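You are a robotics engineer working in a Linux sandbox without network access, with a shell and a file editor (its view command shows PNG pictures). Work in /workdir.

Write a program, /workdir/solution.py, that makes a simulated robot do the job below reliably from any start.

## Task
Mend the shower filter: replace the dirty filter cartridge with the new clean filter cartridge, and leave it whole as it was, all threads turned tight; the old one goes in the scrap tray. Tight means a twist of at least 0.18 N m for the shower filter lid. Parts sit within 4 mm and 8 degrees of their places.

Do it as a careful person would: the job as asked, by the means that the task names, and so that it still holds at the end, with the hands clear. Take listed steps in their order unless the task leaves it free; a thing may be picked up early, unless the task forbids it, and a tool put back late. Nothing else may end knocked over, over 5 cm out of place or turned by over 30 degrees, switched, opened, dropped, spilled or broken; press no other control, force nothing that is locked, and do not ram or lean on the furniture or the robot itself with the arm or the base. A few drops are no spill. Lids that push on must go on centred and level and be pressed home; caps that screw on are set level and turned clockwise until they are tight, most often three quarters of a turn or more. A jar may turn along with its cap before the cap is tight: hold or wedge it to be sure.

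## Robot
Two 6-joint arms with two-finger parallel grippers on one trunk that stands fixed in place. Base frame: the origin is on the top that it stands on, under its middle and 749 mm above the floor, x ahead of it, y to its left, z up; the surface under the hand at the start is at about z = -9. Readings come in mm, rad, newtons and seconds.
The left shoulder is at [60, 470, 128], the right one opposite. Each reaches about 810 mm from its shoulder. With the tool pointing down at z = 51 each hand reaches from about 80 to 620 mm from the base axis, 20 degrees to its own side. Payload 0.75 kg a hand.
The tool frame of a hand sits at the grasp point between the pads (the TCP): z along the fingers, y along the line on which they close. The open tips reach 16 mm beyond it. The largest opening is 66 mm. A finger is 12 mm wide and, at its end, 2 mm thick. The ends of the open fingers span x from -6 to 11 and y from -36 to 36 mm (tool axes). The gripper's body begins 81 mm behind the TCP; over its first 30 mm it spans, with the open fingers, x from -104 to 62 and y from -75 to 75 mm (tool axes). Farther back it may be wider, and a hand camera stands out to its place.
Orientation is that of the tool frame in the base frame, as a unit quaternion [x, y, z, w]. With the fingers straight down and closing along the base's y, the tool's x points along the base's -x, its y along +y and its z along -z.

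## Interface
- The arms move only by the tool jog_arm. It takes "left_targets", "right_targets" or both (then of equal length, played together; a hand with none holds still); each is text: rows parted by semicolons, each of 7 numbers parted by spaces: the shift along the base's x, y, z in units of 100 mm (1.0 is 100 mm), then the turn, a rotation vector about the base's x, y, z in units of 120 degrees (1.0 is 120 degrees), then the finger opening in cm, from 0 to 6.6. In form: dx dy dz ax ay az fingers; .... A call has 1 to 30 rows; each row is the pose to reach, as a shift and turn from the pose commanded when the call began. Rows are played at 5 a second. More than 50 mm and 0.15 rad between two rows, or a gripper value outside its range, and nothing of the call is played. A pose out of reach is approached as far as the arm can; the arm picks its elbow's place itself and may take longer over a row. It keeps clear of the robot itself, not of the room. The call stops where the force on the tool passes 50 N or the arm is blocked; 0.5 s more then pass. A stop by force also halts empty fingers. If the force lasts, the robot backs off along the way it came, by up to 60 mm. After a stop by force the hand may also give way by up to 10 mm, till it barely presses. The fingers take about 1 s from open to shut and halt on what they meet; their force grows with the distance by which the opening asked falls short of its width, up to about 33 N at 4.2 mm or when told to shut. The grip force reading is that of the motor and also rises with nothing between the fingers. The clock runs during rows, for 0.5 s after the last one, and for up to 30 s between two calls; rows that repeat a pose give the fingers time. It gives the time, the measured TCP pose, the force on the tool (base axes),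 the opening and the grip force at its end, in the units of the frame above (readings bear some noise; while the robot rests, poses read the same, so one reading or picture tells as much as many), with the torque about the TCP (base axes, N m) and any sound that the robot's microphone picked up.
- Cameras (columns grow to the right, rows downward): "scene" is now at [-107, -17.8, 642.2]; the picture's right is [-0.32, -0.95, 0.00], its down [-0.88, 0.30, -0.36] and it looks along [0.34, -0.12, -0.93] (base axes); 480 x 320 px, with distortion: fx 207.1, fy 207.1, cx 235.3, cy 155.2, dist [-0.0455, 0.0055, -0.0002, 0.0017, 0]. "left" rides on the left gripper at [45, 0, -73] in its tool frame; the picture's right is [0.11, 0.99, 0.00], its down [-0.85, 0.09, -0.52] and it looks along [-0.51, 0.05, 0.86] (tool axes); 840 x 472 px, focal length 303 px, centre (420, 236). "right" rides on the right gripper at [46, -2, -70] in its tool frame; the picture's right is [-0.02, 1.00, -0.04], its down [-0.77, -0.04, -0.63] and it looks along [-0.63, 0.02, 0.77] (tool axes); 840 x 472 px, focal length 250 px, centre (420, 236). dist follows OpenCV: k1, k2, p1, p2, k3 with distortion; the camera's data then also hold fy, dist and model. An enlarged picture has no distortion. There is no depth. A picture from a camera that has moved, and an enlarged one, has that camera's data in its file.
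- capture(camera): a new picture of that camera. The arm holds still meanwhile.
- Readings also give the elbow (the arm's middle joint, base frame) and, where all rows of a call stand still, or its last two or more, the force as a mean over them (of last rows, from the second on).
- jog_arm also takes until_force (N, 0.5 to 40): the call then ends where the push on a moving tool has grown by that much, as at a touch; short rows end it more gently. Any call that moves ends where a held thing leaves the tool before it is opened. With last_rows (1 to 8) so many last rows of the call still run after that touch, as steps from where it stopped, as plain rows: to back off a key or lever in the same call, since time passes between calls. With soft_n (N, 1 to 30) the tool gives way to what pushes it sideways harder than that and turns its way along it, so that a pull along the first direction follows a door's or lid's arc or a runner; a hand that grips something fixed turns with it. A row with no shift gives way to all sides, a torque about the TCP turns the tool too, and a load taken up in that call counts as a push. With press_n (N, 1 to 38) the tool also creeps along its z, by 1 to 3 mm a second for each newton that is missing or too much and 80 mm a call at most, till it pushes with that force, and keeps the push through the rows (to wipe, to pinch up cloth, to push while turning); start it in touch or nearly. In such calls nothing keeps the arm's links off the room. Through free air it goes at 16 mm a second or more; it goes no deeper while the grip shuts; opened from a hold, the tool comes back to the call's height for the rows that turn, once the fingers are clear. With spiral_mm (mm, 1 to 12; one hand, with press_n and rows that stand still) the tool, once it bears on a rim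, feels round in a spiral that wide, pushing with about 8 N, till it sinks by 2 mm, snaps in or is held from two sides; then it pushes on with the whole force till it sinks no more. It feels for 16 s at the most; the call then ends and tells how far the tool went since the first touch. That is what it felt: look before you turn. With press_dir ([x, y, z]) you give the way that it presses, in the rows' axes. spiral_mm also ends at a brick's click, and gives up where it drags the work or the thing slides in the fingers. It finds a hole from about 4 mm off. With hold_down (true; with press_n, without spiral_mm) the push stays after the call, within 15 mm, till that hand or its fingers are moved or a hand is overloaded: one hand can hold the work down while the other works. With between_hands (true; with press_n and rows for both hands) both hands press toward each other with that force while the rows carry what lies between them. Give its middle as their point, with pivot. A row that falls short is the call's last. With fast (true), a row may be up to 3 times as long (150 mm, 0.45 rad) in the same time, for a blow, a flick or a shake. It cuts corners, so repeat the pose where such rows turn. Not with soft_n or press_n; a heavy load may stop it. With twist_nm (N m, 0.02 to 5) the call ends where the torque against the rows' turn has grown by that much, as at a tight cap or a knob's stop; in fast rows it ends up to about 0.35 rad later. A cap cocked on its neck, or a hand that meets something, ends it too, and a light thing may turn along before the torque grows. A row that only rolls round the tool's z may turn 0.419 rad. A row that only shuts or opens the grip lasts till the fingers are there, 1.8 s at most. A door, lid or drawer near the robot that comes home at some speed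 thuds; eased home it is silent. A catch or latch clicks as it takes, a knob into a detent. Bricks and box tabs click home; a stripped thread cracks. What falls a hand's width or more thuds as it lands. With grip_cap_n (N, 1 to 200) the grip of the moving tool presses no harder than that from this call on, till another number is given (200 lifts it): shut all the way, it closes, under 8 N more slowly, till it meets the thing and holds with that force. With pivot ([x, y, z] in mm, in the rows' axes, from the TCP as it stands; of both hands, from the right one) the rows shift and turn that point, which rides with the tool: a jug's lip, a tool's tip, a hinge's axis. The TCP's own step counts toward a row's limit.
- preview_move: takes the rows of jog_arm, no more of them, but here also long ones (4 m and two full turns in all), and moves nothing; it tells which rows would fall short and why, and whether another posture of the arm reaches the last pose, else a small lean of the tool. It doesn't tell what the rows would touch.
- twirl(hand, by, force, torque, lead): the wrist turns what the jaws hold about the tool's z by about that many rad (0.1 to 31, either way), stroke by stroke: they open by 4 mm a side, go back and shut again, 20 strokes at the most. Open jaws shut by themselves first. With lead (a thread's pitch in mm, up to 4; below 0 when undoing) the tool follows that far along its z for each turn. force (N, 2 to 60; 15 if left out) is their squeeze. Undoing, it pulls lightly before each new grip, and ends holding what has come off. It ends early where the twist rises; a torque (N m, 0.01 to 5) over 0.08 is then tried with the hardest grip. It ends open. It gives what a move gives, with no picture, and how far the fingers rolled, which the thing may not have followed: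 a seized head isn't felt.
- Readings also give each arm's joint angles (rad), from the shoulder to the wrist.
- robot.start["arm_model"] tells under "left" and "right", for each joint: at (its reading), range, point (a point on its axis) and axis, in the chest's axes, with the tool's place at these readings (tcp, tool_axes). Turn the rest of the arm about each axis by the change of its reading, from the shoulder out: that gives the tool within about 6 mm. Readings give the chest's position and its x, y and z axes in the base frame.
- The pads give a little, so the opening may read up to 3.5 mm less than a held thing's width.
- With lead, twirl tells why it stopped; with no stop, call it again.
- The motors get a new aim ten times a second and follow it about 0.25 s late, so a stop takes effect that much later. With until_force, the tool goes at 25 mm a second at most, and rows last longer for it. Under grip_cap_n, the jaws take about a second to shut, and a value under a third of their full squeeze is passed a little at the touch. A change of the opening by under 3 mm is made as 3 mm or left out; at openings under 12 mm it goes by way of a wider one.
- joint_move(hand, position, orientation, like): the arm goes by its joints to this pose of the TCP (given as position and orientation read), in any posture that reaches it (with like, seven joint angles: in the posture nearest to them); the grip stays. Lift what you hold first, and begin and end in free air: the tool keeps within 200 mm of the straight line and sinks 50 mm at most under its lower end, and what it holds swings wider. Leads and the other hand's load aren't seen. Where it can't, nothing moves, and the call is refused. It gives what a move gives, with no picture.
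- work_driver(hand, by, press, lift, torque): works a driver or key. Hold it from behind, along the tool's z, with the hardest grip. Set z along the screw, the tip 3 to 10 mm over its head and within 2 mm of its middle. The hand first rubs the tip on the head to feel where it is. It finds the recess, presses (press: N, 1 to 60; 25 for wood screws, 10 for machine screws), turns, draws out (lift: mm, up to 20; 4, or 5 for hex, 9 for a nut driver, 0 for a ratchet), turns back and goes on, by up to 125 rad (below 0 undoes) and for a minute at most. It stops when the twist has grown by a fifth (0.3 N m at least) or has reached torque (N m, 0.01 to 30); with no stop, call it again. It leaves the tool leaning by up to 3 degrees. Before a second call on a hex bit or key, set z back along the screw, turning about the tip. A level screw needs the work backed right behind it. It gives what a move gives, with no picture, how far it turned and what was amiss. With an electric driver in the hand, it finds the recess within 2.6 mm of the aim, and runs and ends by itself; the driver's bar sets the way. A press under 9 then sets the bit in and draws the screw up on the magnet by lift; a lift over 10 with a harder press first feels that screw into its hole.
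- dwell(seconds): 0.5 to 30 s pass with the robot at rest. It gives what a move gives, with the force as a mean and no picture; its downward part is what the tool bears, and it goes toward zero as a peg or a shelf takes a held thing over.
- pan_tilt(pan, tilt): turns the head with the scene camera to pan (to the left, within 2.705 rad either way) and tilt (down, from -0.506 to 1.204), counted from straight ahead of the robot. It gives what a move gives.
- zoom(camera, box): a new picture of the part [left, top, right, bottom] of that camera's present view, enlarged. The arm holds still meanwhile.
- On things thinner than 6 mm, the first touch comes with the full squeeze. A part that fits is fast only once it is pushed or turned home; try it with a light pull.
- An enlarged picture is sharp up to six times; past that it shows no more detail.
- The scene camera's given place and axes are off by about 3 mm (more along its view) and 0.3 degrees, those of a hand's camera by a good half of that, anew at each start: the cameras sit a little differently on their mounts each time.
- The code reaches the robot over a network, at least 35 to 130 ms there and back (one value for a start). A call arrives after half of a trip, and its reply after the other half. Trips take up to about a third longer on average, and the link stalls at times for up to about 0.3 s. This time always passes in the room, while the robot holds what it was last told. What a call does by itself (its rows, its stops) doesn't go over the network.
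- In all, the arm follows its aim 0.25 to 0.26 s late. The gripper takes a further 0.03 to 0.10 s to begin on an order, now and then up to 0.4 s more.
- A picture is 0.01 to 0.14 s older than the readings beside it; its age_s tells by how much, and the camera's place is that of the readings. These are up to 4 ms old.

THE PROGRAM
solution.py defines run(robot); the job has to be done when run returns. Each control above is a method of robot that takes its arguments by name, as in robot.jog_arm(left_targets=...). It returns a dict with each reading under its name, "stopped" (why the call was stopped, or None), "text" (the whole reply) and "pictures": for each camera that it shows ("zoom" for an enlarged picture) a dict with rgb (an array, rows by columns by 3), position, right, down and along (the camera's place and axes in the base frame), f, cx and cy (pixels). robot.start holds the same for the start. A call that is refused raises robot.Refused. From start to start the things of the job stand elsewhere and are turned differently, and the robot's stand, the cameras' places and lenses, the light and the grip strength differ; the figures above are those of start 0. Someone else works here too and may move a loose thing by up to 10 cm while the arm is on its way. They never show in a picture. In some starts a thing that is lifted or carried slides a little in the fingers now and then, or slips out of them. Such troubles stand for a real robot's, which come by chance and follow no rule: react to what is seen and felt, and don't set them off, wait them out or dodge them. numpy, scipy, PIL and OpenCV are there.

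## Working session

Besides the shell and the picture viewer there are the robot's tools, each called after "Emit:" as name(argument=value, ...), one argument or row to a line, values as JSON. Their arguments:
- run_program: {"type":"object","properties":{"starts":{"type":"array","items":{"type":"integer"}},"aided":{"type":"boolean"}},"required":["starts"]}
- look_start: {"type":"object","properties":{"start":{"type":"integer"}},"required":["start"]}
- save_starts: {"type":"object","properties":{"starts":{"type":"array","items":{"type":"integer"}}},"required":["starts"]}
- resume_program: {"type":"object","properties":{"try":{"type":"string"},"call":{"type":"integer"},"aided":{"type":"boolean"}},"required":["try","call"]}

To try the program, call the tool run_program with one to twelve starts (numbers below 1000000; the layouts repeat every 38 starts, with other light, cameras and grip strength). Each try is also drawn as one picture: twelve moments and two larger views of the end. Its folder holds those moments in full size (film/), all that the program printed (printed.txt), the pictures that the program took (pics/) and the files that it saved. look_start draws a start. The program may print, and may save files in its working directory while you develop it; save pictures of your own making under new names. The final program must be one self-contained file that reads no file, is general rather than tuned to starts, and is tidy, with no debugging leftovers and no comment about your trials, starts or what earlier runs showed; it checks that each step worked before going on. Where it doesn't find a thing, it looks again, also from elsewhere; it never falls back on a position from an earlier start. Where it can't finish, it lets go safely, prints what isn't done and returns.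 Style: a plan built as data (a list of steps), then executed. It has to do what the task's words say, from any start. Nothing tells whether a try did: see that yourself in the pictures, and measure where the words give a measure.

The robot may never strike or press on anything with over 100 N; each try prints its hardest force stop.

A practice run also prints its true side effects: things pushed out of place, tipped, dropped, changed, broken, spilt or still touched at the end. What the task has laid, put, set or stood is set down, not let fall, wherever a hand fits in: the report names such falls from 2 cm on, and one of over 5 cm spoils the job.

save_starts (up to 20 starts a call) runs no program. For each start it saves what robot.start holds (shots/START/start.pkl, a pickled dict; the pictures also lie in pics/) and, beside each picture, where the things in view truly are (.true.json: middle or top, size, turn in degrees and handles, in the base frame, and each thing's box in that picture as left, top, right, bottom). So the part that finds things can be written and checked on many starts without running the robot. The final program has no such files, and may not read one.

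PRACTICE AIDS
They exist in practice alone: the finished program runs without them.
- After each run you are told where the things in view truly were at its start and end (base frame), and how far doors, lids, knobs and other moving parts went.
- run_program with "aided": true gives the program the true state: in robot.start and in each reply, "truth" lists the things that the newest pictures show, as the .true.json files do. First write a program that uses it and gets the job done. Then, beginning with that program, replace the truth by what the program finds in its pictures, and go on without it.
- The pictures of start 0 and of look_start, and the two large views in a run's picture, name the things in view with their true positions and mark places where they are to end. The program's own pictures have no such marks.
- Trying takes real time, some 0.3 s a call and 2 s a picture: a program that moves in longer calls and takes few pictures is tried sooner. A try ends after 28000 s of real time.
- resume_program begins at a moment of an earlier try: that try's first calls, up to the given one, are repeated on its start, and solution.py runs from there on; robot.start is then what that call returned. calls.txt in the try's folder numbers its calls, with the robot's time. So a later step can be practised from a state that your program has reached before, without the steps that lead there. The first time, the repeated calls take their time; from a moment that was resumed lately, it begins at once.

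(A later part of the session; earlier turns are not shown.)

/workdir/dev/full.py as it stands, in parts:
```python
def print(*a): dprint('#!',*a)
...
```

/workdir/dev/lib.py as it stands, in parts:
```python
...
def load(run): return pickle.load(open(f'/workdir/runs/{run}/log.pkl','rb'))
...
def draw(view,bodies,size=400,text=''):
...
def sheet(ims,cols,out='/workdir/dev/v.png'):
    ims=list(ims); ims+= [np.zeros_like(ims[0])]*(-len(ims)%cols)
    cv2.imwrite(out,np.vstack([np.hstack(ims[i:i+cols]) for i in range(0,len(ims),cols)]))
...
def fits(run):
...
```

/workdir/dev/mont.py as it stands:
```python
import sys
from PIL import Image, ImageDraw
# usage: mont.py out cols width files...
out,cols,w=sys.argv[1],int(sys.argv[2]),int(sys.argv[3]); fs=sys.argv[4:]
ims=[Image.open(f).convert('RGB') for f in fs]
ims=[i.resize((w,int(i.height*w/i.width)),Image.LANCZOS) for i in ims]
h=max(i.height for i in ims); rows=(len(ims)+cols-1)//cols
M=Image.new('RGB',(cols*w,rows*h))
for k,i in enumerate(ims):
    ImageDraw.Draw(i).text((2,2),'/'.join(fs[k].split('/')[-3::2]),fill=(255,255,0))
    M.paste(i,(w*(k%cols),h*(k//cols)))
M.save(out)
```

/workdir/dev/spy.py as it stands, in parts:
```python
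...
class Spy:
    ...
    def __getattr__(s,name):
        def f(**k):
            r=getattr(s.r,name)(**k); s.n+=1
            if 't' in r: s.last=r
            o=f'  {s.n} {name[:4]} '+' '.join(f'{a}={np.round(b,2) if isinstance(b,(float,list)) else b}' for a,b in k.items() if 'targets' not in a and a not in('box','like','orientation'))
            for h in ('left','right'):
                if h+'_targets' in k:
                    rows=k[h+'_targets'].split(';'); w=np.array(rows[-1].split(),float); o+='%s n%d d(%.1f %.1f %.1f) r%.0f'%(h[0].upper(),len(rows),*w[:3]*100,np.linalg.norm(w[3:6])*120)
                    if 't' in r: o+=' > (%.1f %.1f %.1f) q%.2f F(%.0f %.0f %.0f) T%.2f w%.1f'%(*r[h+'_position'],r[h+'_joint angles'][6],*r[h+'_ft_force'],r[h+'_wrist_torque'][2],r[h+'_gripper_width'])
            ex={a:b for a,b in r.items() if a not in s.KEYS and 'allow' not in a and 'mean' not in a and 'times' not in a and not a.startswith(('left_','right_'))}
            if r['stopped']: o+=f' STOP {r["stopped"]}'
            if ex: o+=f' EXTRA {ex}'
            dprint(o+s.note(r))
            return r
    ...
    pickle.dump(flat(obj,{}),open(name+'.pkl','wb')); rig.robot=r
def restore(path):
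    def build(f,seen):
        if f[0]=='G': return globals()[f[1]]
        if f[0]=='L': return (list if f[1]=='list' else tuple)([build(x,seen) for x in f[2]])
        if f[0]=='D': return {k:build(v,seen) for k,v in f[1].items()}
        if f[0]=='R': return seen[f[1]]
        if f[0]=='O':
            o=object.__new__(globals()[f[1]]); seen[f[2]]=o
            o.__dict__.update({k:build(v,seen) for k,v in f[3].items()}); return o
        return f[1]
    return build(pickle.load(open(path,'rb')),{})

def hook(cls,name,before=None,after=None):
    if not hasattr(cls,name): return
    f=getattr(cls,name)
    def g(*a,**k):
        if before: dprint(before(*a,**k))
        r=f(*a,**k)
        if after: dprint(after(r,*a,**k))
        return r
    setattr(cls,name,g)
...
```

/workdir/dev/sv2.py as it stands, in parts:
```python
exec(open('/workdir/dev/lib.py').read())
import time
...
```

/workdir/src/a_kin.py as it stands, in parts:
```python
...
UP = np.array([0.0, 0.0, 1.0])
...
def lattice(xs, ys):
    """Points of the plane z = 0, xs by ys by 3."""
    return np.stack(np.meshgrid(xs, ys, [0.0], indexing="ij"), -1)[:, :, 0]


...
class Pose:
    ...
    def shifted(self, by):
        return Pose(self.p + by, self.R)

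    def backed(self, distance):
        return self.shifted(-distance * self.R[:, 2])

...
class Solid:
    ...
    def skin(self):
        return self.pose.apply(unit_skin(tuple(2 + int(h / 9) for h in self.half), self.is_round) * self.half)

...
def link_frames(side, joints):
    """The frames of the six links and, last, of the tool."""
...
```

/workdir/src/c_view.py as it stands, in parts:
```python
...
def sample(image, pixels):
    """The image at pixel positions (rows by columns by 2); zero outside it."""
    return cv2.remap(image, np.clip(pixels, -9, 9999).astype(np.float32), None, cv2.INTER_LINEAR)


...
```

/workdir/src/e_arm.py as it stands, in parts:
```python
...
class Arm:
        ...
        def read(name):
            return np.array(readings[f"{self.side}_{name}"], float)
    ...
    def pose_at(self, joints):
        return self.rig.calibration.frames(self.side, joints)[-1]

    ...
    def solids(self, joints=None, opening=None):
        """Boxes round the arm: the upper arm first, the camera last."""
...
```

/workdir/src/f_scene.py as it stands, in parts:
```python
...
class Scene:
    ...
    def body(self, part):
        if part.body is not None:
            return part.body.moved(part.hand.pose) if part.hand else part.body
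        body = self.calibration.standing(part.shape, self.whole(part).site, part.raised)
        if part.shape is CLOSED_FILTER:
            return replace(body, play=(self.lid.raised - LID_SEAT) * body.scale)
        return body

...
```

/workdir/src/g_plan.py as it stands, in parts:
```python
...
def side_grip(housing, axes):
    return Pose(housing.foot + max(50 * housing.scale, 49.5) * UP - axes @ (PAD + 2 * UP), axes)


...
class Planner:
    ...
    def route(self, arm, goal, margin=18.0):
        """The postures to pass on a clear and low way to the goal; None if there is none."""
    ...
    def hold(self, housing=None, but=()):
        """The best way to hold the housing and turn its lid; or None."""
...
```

View /workdir/dev/v.png

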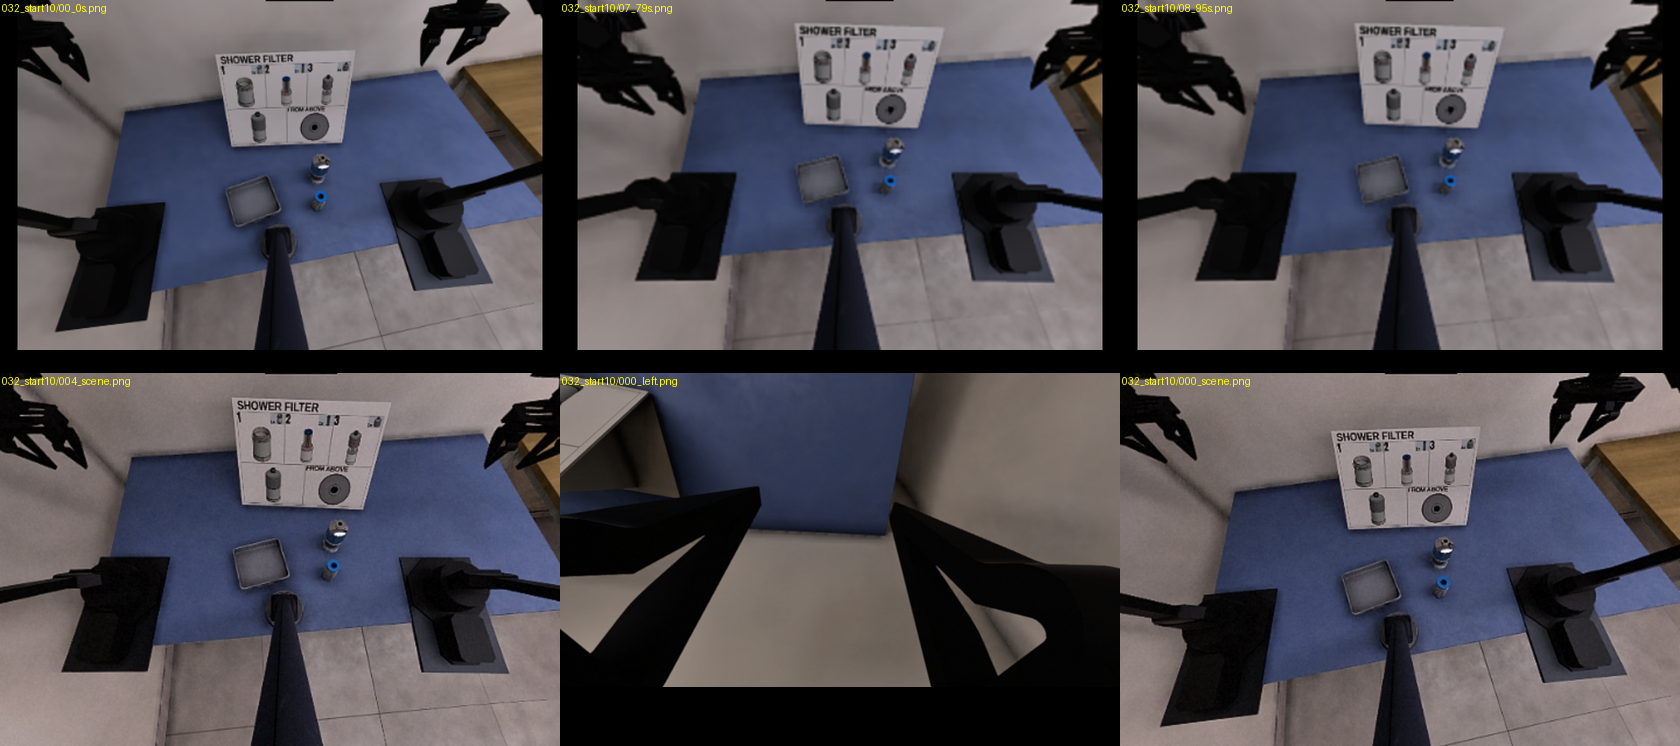

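```bash
cd /workdir && cat > /tmp/a.py <<'EOF'
exec(open('/workdir/dev/lib.py').read())
src=open('/workdir/dev/spy.py').read(); exec(src[src.index('def restore'):src.index('def hook')])
j=json.load(open('/workdir/runs/032_start10/pics/004_scene.json')); print({k:j[k] for k in j if k in('f','cx','cy','position')})
R=np.column_stack([j[k] for k in('right','down','along')]); p=np.array(j['position'])
def hit(u,v,z):
    u,v=u*480/560,(v-373)*480/560; d=R@[(u-j['cx'])/j['f'],(v-j['cy'])/j['f'],1]; return p+d*(z-p[2])/d[2]
print('skirt',hit(180,645,-749),hit(168,740,-749),'table',hit(132,457,-5),hit(113,555,-5),hit(485,435,-5))
job=restore(sorted(glob.glob('/workdir/runs/032_start10/s56.pkl'))[0])
h=job.planner.hold(); arm=h.holder
for q in [arm.joints]+job.planner.route(arm,side_grip(job.scene.body(job.scene.housing),h.axes).backed(45).shifted(30*UP)):
    P=np.vstack([s.skin() for s in arm.solids(q)]); print(q,arm.pose_at(q).p,link_frames('left',q)[2].p,P.min(0),P.max(0))
EOF
python3 /tmp/a.py; python3 - <<'EOF'
import glob
seen={}
for d in sorted(glob.glob('/workdir/runs/0*')):
    s=int(d.split('start')[1])%38
    f=glob.glob(d+'/pics/000_scene.png')
    if f: seen[s]=f[0]
for d in glob.glob('/workdir/shots/*/pics/000_scene.png'):
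    seen.setdefault(int(d.split('/')[3])%38,d)
print(len(seen)); open('/tmp/l.txt','w').write(' '.join(seen[k] for k in sorted(seen)))
EOF
rm -f dev/v.png; python3 dev/mont.py dev/v.png 7 280 $(cat /tmp/l.txt)
```

```text
{'position': [-104.1, -0.1, 642.2], 'f': 189.8, 'cx': 242.0, 'cy': 162.1}
skirt [ -84.66  602.13 -749.  ] [-541.61  587.61 -749.  ] table [583.05 577.77  -5.  ] [173.03 537.54  -5.  ] [ 698.44 -820.02   -5.  ]
38Traceback (most recent call last):
  File "/tmp/a.py", line 10, in <module>
    for q in [arm.joints]+job.planner.route(arm,side_grip(job.scene.body(job.scene.housing),h.axes).backed(45).shifted(30*UP)):
             ~~~~~~~~~~~~^~~~~~~~~~~~~~~~~~~~~~~~~~~~~~~~~~~~~~~~~~~~~~~~~~~~~~~~~~~~~~~~~~~~~~~~~~~~~~~~~~~~~~~~~~~~~~~~~~~~~
TypeError: can only concatenate list (not "NoneType") to list
```

View /workdir/dev/v.png

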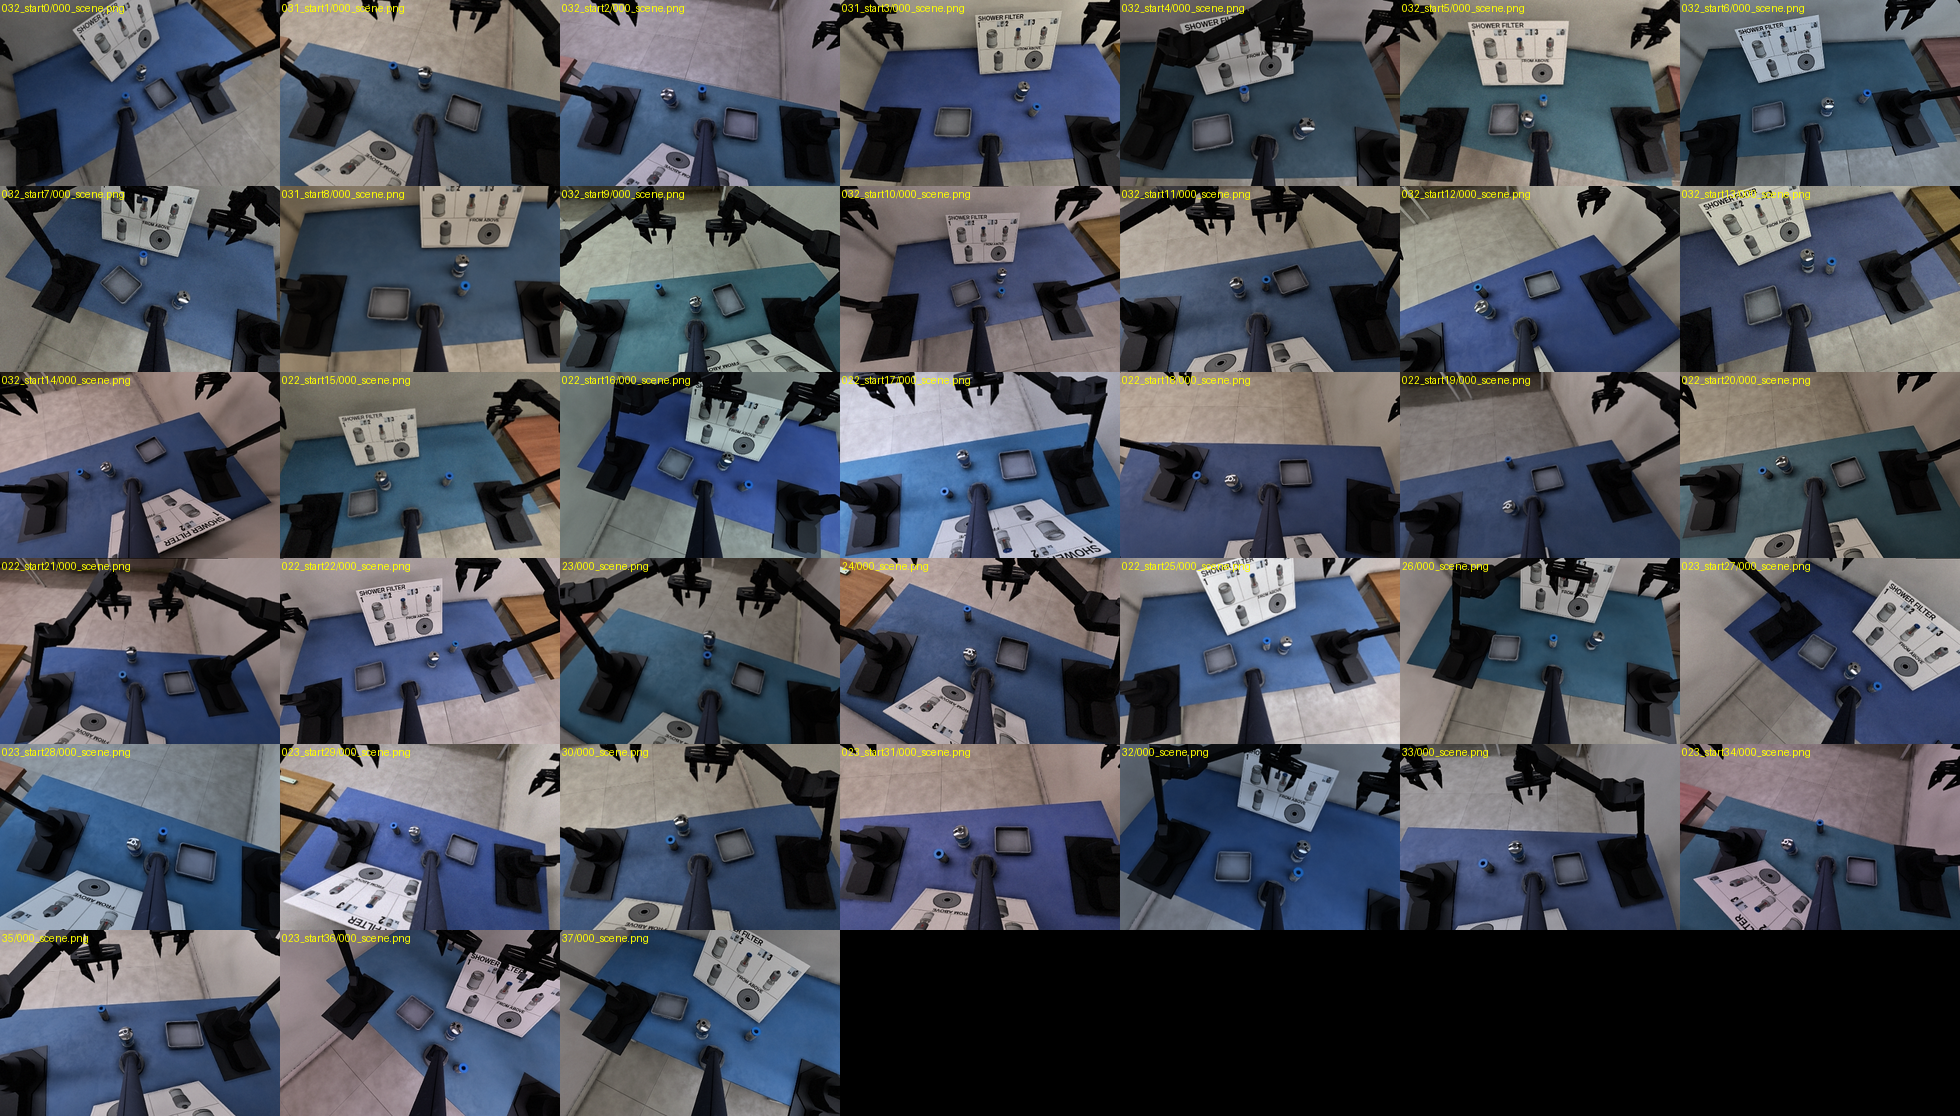

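```bash
cd /workdir && cat > /tmp/a.py <<'EOF'
exec(open('/workdir/dev/lib.py').read())
ims=[]
G=lattice(np.arange(800,-400,-6),np.arange(840,-840,-6))-5*UP
for f in open('/tmp/l.txt').read().split():
    g=f.replace('000_scene','004_scene')
    import os
    if os.path.exists(g): f=g
    j=json.load(open(f[:-3]+'json')); R=np.column_stack([j[k] for k in('right','down','along')]); p=np.array(j['position'])
    P=(G-p)@R; uv=P[...,:2]/np.maximum(P[...,2:],1); r2=(uv**2).sum(-1,keepdims=True); d=j.get('dist',[0,0])
    uv=uv*(1+d[0]*r2+d[1]*r2**2)*j['f']+[j['cx'],j['cy']]
    im=sample(cv2.imread(f),uv); im=(255*(im/255)**.7).astype(np.uint8)
    env=np.array([(-120,585),(155,585),(480,468),(480,-468),(155,-585),(-120,-585)])
    cv2.polylines(im,[np.c_[(840-env[:,1])/6,(800-env[:,0])/6].astype(np.int32)],False,(0,0,255),1)
    cv2.putText(im,str(len(ims)),(2,14),0,.5,(0,255,255),1); ims.append(im)
sheet(ims,7)
EOF
rm -f dev/v.png; python3 /tmp/a.py
```

```text
(no output)
```

View /workdir/dev/v.png

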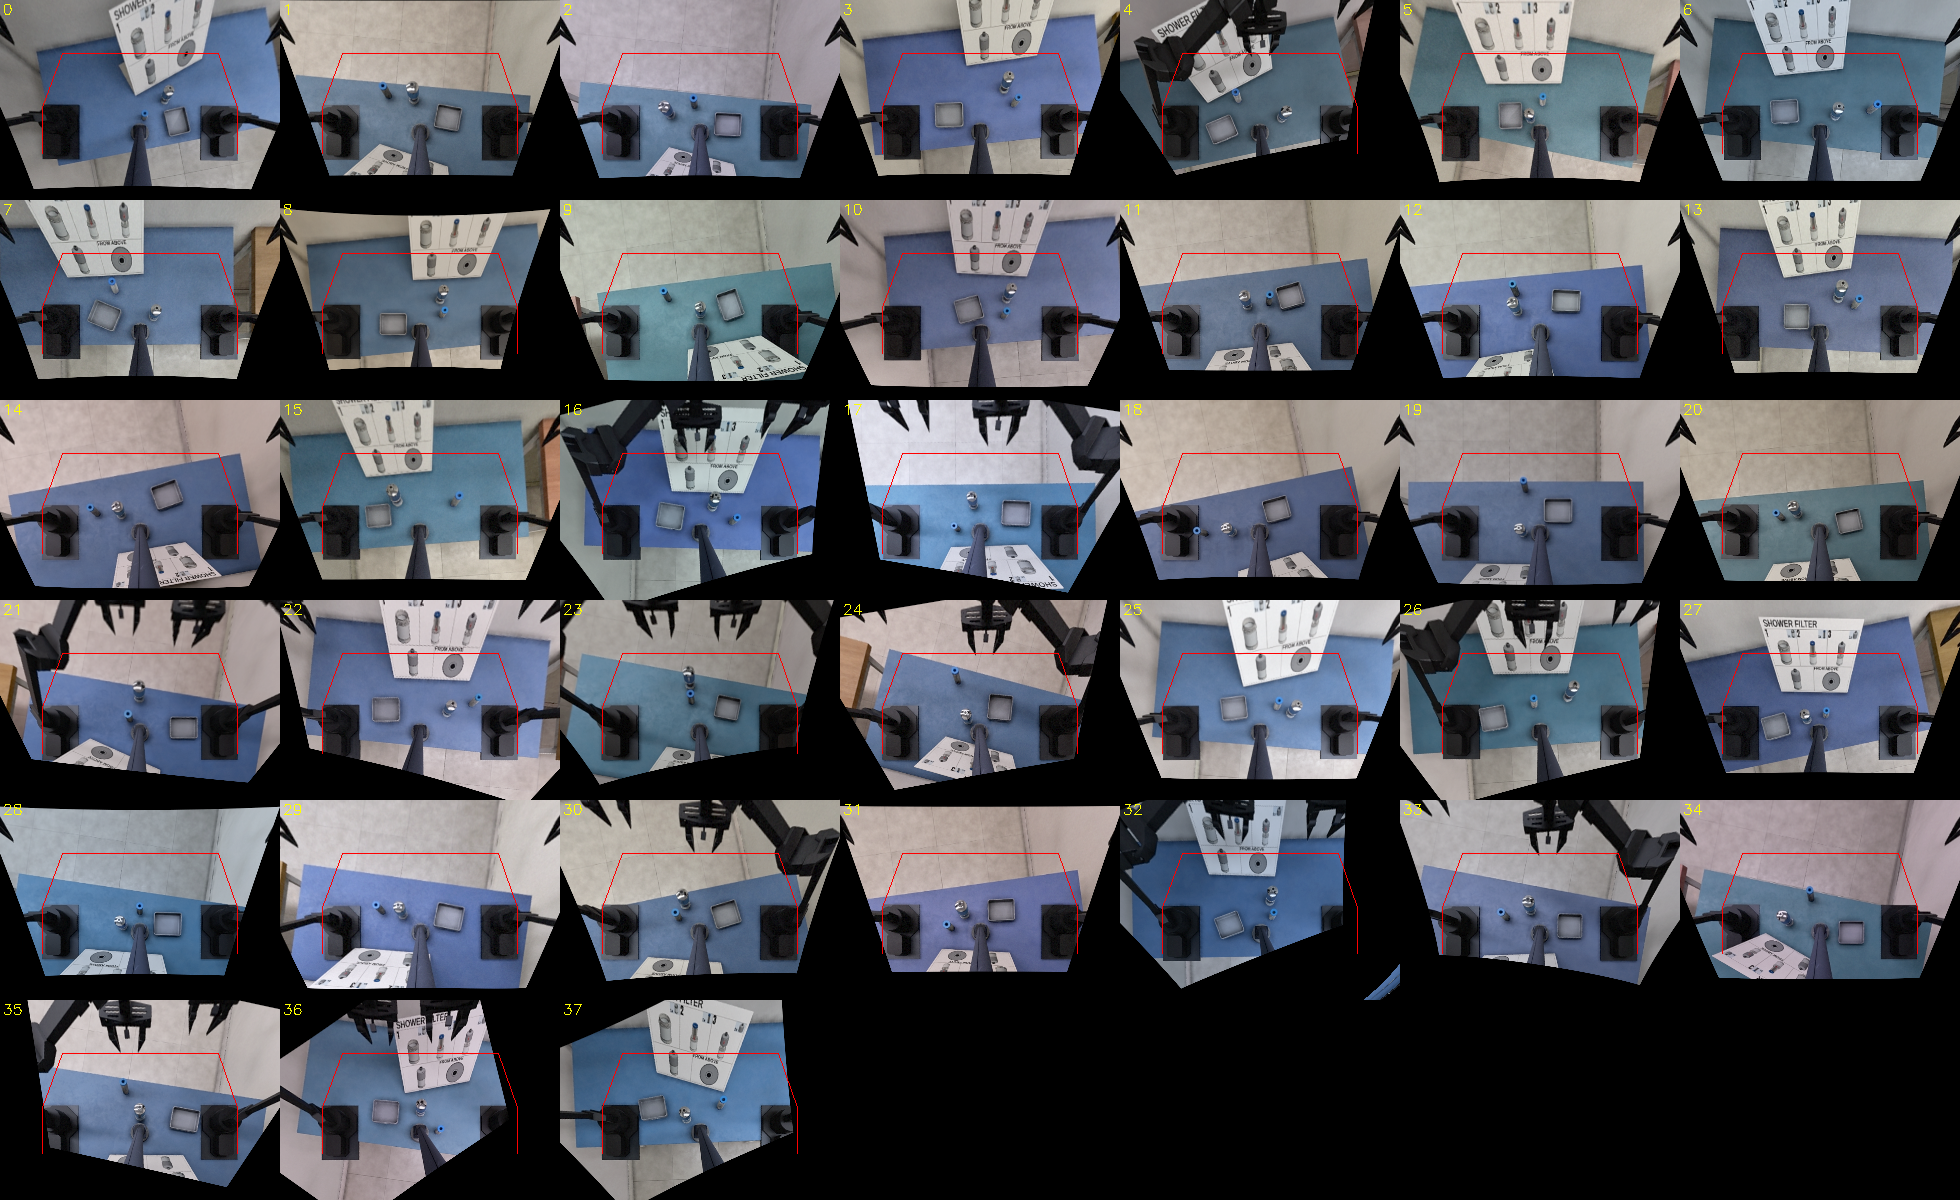

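```bash
cd /workdir && awk '/##  calibrate/,/#! While/' runs/032_start13/out.txt | grep -E 'sight|^#|housi' | cut -c1-170 | head -60
```

```text
##  calibrate 12 3.6
 sight left filter True q0.67 pl-0.2~0.3 su[2.9] err [-4.3  1.7 -1.6]
 sight left filter True q0.68 pl0.2~0.2 su[3.4] err [-6.   2.8  0.6]
 sight left filter True q0.63 pl1.1~0.3 su[2.0] err [-5.2  2.2 -1. ]
 sight left filter True q0.53 pl0.3~0.2 su[3.5] err [-5.   2.2 -1.5]
 sight left filter True q0.57 pl0.2~0.2 su[3.3] err [-3.7  1.6 -3.3]
 sight right filter True q0.67 pl-0.5~0.3 su[1.2] err [-3.9  0.3 -3.9]
 sight right filter True q0.73 pl-0.2~0.2 su[2.7] err [-2.9  0.3 -4.3]
 sight right filter True q0.65 pl-0.6~0.2 su[1.1] err [-2.4  0.4 -5. ]
 sight right filter True q0.66 pl0.4~1.0 su[3.1] err [-2.3  0.8 -4.4]
 sight right filter True q0.60 pl1.2~0.3 su[2.1] err [-2.9  0.9 -3.8]
# table -8.3~2.9 scale 1.064 l [-0.5  0.5  0.  -3.8 -4.7 -4.1]~[0.6 0.3 0.3 0.1 0.2 0.4] r [ 0.7  0.6  0.2 -2.  -0.1  2.9]~[0.8 0.2 0.2 0.1 0.2 0.4]
##  take_lid_off 56 62.1
# hold left range 5.4
 sight left filter True q0.80 pl-0.9~0.2 su[6.6, 1.6] err [-8.1  2.1 -3.1]
 sight left filter True q0.71 pl-1.2~0.3 su[2.0] err [-7.5  2.2 -3.7]
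  67 jog_ L n3 d(0.0 0.0 0.0) r0 > (204.8 -104.7 34.7) q-0.07 F(-3 6 3) T0.05 w54.6 | housi 214,-108,37 y-96 t0 | lid 214,-108,104 y-96 t0 | dirty 214,-108,61 y-96 t0
  68 jog_ L n2 d(-1.7 -1.3 -2.5) r0 > (205.4 -105.3 34.7) q-0.07 F(-2 9 5) T-0.05 w54.6 | housi 215,-109,37 y-96 t0 | lid 215,-109,104 y-96 t0 | dirty 215,-109,61 y-96 t0
 sight left filter True q0.71 pl-1.7~0.4 su[0.7] err [-7.3  3.1 -3.7]
 sight right lid True q0.49 pl-1.6~1.4 su[6.8, 3.3] err [-2.1 -0.2 -3.5]
  81 jog_ R n14 d(0.0 0.0 1.7) r51 > (212.4 -113.4 148.8) q-2.76 F(-2 -2 -0) T-0.16 w19.5 | housi 217,-110,38 y-95 t1 | lid 217,-110,106 y-155 t1 | dirty 217,-110,62 y-95
  83 jog_ R n3 d(0.0 0.0 0.0) r0 > (212.5 -113.2 148.9) q-2.76 F(2 4 2) T0.00 w39.7 | housi 217,-111,37 y-95 t0 | lid 217,-110,106 y-155 t0 | dirty 217,-110,62 y-95 t0
  93 jog_ R n14 d(0.0 0.0 1.7) r51 > (210.9 -113.5 150.1) q-2.74 F(-1 -3 -1) T-0.13 w19.8 | housi 215,-111,37 y-95 t0 | lid 215,-111,108 y153 t0 | dirty 215,-111,62 y-95 
  109 jog_ R n3 d(0.0 0.0 0.0) r0 > (214.2 -114.3 151.8) q2.63 F(1 2 4) T0.09 w19.8 | housi 216,-111,37 y-95 t0 | lid 216,-111,110 y100 t0 | dirty 216,-111,61 y-95 t0
  111 jog_ R n14 d(0.0 0.0 1.7) r51 > (211.0 -113.7 154.3) q-2.75 F(-3 -6 -6) T-0.16 w19.8 | housi 215,-112,37 y-95 t0 | lid 215,-111,112 y49 t0 | dirty 215,-111,62 y-95 
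  112 jog_ R n2 d(-1.4 -2.0 -2.1) r1 > (211.0 -113.7 154.3) q-2.75 F(2 2 -1) T0.16 w19.8 | housi 215,-112,38 y-95 t0
  113 jog_ R n3 d(0.0 0.0 0.0) r0 > (211.0 -113.7 154.3) q-2.75 F(2 3 -0) T0.11 w39.7 | housi 215,-112,37 y-95 t0 | lid 215,-111,111 y49 t0
  118 jog_ R n3 d(0.0 0.0 0.0) r0 > (213.5 -114.7 153.5) q2.63 F(0 2 5) T0.09 w19.8 | housi 216,-111,37 y-95 t0 | lid 216,-111,111 y49 t0 | dirty 216,-111,61 y-95 t0
  120 jog_ R n14 d(0.0 0.0 1.7) r51 > (210.4 -113.4 155.2) q-2.76 F(-2 -3 -4) T-0.11 w19.8 | housi 214,-112,37 y-95 t0 | lid 215,-111,113 y-1 t1 | dirty 214,-112,61 y-95 
# comes_off True
# lower lid -0.4 err [-3.7  0.6 -4.2]
 sight right lid True q0.67 pl0.0~1.5 su[0.6] err [-4.3  0.5 -3.8]
 sight left filter True q0.67 pl-0.7~0.3 su[1.7] err [-8.9  3.1 -3.2]
# released q0.67 pl-0.7~0.3
##  scrap_dirty_cartridge 140 178.0
# pick dirty cartridge right tilt 15
 sight right dirty cartridge True q0.71 pl0.8~0.2 su[6.4, 1.6] err [-3.3  1.6 -3.3]
 sight right dirty cartridge True q0.72 pl0.7~0.2 su[1.4] err [-3.3  1.6 -3.4]
  157 jog_ R n15 d(0.4 0.2 93.6) r2 > (212.2 -113.9 185.6) q-0.07 F(0 -1 -6) T0.04 w35.0 | housi 214,-114,37 y-95 t0 | dirty 213,-114,142 y-91 t1
# lower dirty cartridge 0.8 err [-3.4  2.  -2.4]
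 sight right dirty cartridge True q0.71 pl0.0~1.5 su[1.3] err [-3.8  2.8 -3.3]
##  fit_clean_cartridge 171 216.3
# pick clean cartridge right tilt 0
 sight right clean cartridge True q0.75 pl0.0~1.5 su[1.5] err [-3.8  1.  -3.2]
 sight right clean cartridge True q0.75 pl0.0~1.5 su[1.3] err [-3.8  1.1 -3. ]
 sight right filter True q0.82 pl0.0~1.5 su[4.8] err [-4.3  3.5 -2.9]
# lower clean cartridge -6.9 err [-3.9  1.4 -3.8]
  195 jog_ R n8 d(-1.5 1.3 -27.4) r0 > (211.8 -109.5 103.3) q-0.06 F(0 0 15) T0.10 w37.2 | housi 213,-111,37 y-95 t0 | clean 214,-110,61 y-121 t0
# lower clean cartridge -0.4 err [-5.1  1.  -3.3]
 sight right filter True q0.67 pl1.2~0.3 su[3.6] err [-3.3  0.7 -3. ]
##  put_lid_on 199 247.2
# hold left range 5.4
 sight left filter True q0.73 pl-0.2~0.2 su[6.3, 1.6] err [-8.1  4.1 -2.8]
 sight left filter True q0.64 pl-0.3~0.3 su[0.7] err [-8.1  3.9 -2.7]
 sight left filter True q0.67 pl0.1~0.4 su[1.1] err [-8.2  2.7 -2.7]
# pick lid right tilt 0
 sight right lid True q0.69 pl0.0~1.5 su[0.9] err [-4.7  1.2 -3. ]
 sight right lid True q0.66 pl0.0~1.5 su[0.9] err [-4.7  1.2 -3.1]
  237 jog_ R n2 d(-4.2 2.5 1.9) r0 > (205.7 -113.0 163.6) q-2.75 F(-1 -3 -0) T0.04 w19.8 | housi 214,-111,37 y-95 t0 | lid 210,-110,121 y0 t1
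# lower lid 4.9 err [-3.9  1.4 -3.2]
```

```bash
cd /workdir && cat > dev/showfit.py <<'EOF'
exec(open('/workdir/dev/lib.py').read())
# usage: showfit.py cols size run:n,n,.. ...
ims=[]
for a in sys.argv[3:]:
    run,ns=a.split(':'); ns=[int(n) for n in ns.split(',')]
    for d,v,b,r in fits(run):
        if d['n'] in ns: ims.append(draw(v,[b]+([r] if r else []),int(sys.argv[2]),f"{run} {d['n']} {d['cam']}"))
sheet(ims,int(sys.argv[1]))
EOF
tail -3 dev/lib.py; grep -B1 'False' runs/032_start{4,9,11}/out.txt | cut -c10-150; grep -B14 -m1 '#! While' runs/032_start11/out.txt | cut -c1-200;  grep -B8 -m1 '#! While' runs/032_start9/out.txt | cut -c1-200; rm -f dev/v.png; python3 dev/showfit.py 5 360 032_start4:32 032_start9:57,81,82,111 032_start11:227,228,240 032_start13:69,$(grep -m2 'capt camera=left' runs/032_start13/out.txt | tail -1 | awk '{print $1}')
```

```text
        v.to_camera=Pose(*d['tc']); v.blockers=[Solid(Pose(p,R),h,r) for p,R,h,r in d['bl']]
        mk=lambda b:b and Body(globals()[b[0]],*b[1:])
        d.update(v=v,name=d['b'][0],b=mk(d['b']),r=mk(d['r'])); yield d
start4/out.txt-  9 zoom camera=scene
start4/out.txt:# find scene filter False

start4/out.txt-  32 zoom camera=scene
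start4/out.txt: sight scene filter False q0.29 pl-0.4~1.3 su[] err [16.2  6.2  1.2]

start4/out.txt-  343 jog_ R n1 d(0.0 0.0 0.0) r4 > (91.1 -120.2 136.3) q-2.13 F(-1 -7 0) T0.53 w18.4
start4/out.txt:# resists True wide False idle 0.11 [-29, -27, -21, -21, -20, 0, 4, 3, 4, 2, 5, 6, 6, 1, 2, 6, 8, 6, 7, 0, 0, 0, 2, -2, -2, -1

start9/out.txt-  57 zoom camera=right
start9/out.txt: sight right filter False q0.22 pl2.7~0.4 su[] err [-3.8  3.7 -2.8]

start9/out.txt-  81 zoom camera=right
start9/out.txt: sight right lid False q0.37 pl-1.3~1.2 su[] err [ 1.1 -0.6 -3.6]
start9/out.txt-  82 zoom camera=right
start9/out.txt: sight right lid False q0.42 pl-1.1~1.3 su[] err [ 1.1 -0.6 -3.6]

start9/out.txt-  111 zoom camera=right
start9/out.txt: sight right lid False q0.38 pl-1.1~1.2 su[] err [ 0.4 -0.8 -3.2]

start9/out.txt-  395 jog_ R n1 d(0.0 0.0 0.0) r4 > (123.3 -24.5 143.6) q-0.41 F(-1 -8 -0) T0.58 w17.9
start9/out.txt:# resists True wide False idle 0.10 [-26, -30, -26, -27, -25, -21, -23, 6, 6, 4, 5, 6, 6, 9, 9, 3, 3, -1, -1, 3, 6, 8, 7, 7, 7

start11/out.txt-  227 zoom camera=left | lid 169,244,31 y-78 t0
start11/out.txt: sight left lid False q0.07 pl0.0~1.5 su[] err [-36.9 -75.3  -2.8]
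start11/out.txt-  228 zoom camera=left
start11/out.txt: sight left lid False q0.06 pl0.0~1.5 su[] err [-36.9 -75.3  -2.8]

start11/out.txt-  240 zoom camera=scene
start11/out.txt: sight scene lid False q0.05 pl0.0~1.5 su[] err [-36.9 -75.3  -2.8]

start11/out.txt-  348 jog_ L n1 d(0.0 0.0 0.0) r4 > (162.0 89.3 141.2) q2.12 F(-2 5 -0) T0.59 w18.9
start11/out.txt:# resists True wide False idle 0.10 [-23, -26, -17, -19, -19, 1, -2, 0, 3, 3, 1, 4, 4, 0, -1, -1, -1, 4, 7, 1, 1, -1, -1, 4, 
  220 jog_ R n3 d(0.0 0.0 0.0) r0 > (152.2 73.0 48.3) q0.76 F(-2 -6 4) T0.14 w51.4 | housi 163,79,36 y176 t0 | clean 164,78,58 y-11 t0
  221 jog_ R n2 d(2.5 -0.7 -2.4) r0 > (152.3 73.5 48.2) q0.76 F(-4 -9 7) T-0.09 w51.4 | clean 164,79,58 y-10 t0
  222 zoom camera=right
 sight right filter True q0.64 pl-0.1~0.3 su[1.6] err [ 0.9  0.8 -3.8]
# pick lid left tilt 0
  223 jog_ L n3 d(0.0 0.0 0.0) r0 > (268.1 459.5 282.5) q-0.04 F(5 -1 3) T-0.05 w40.2
  224 join hand=left position=[266.4 294.2 205.1]
  225 join hand=left position=[126.  169.5 118.5] | lid 153,209,31 y-78 t0
  226 zoom camera=scene | lid 165,234,31 y-78 t0
 review ok
  227 zoom camera=left | lid 169,244,31 y-78 t0
 sight left lid False q0.07 pl0.0~1.5 su[] err [-36.9 -75.3  -2.8]
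  228 zoom camera=left
 sight left lid False q0.06 pl0.0~1.5 su[] err [-36.9 -75.3  -2.8]
#! While trying to set the lid level on its thread: the lid is not where it was.
  77 join hand=right position=[ 292.9 -342.9  279.7]
  78 join hand=right position=[ 265.4 -196.1  247.2]
  79 join hand=right position=[145.2 -65.1 197. ]
  80 join hand=right position=[123.7 -25.4 192.9]
  81 zoom camera=right
 sight right lid False q0.37 pl-1.3~1.2 su[] err [ 1.1 -0.6 -3.6]
  82 zoom camera=right
 sight right lid False q0.42 pl-1.1~1.3 su[] err [ 1.1 -0.6 -3.6]
#! While trying to unscrew the lid and stand it aside: the lid is not where it was.Traceback (most recent call last):
  File "/workdir/dev/showfit.py", line 6, in <module>
    for d,v,b,r in fits(run):
        ^^^^^^^
ValueError: too many values to unpack (expected 4)
```

View /workdir/dev/v.png

```text
The path /workdir/dev/v.png does not exist. Please provide a valid path.
```

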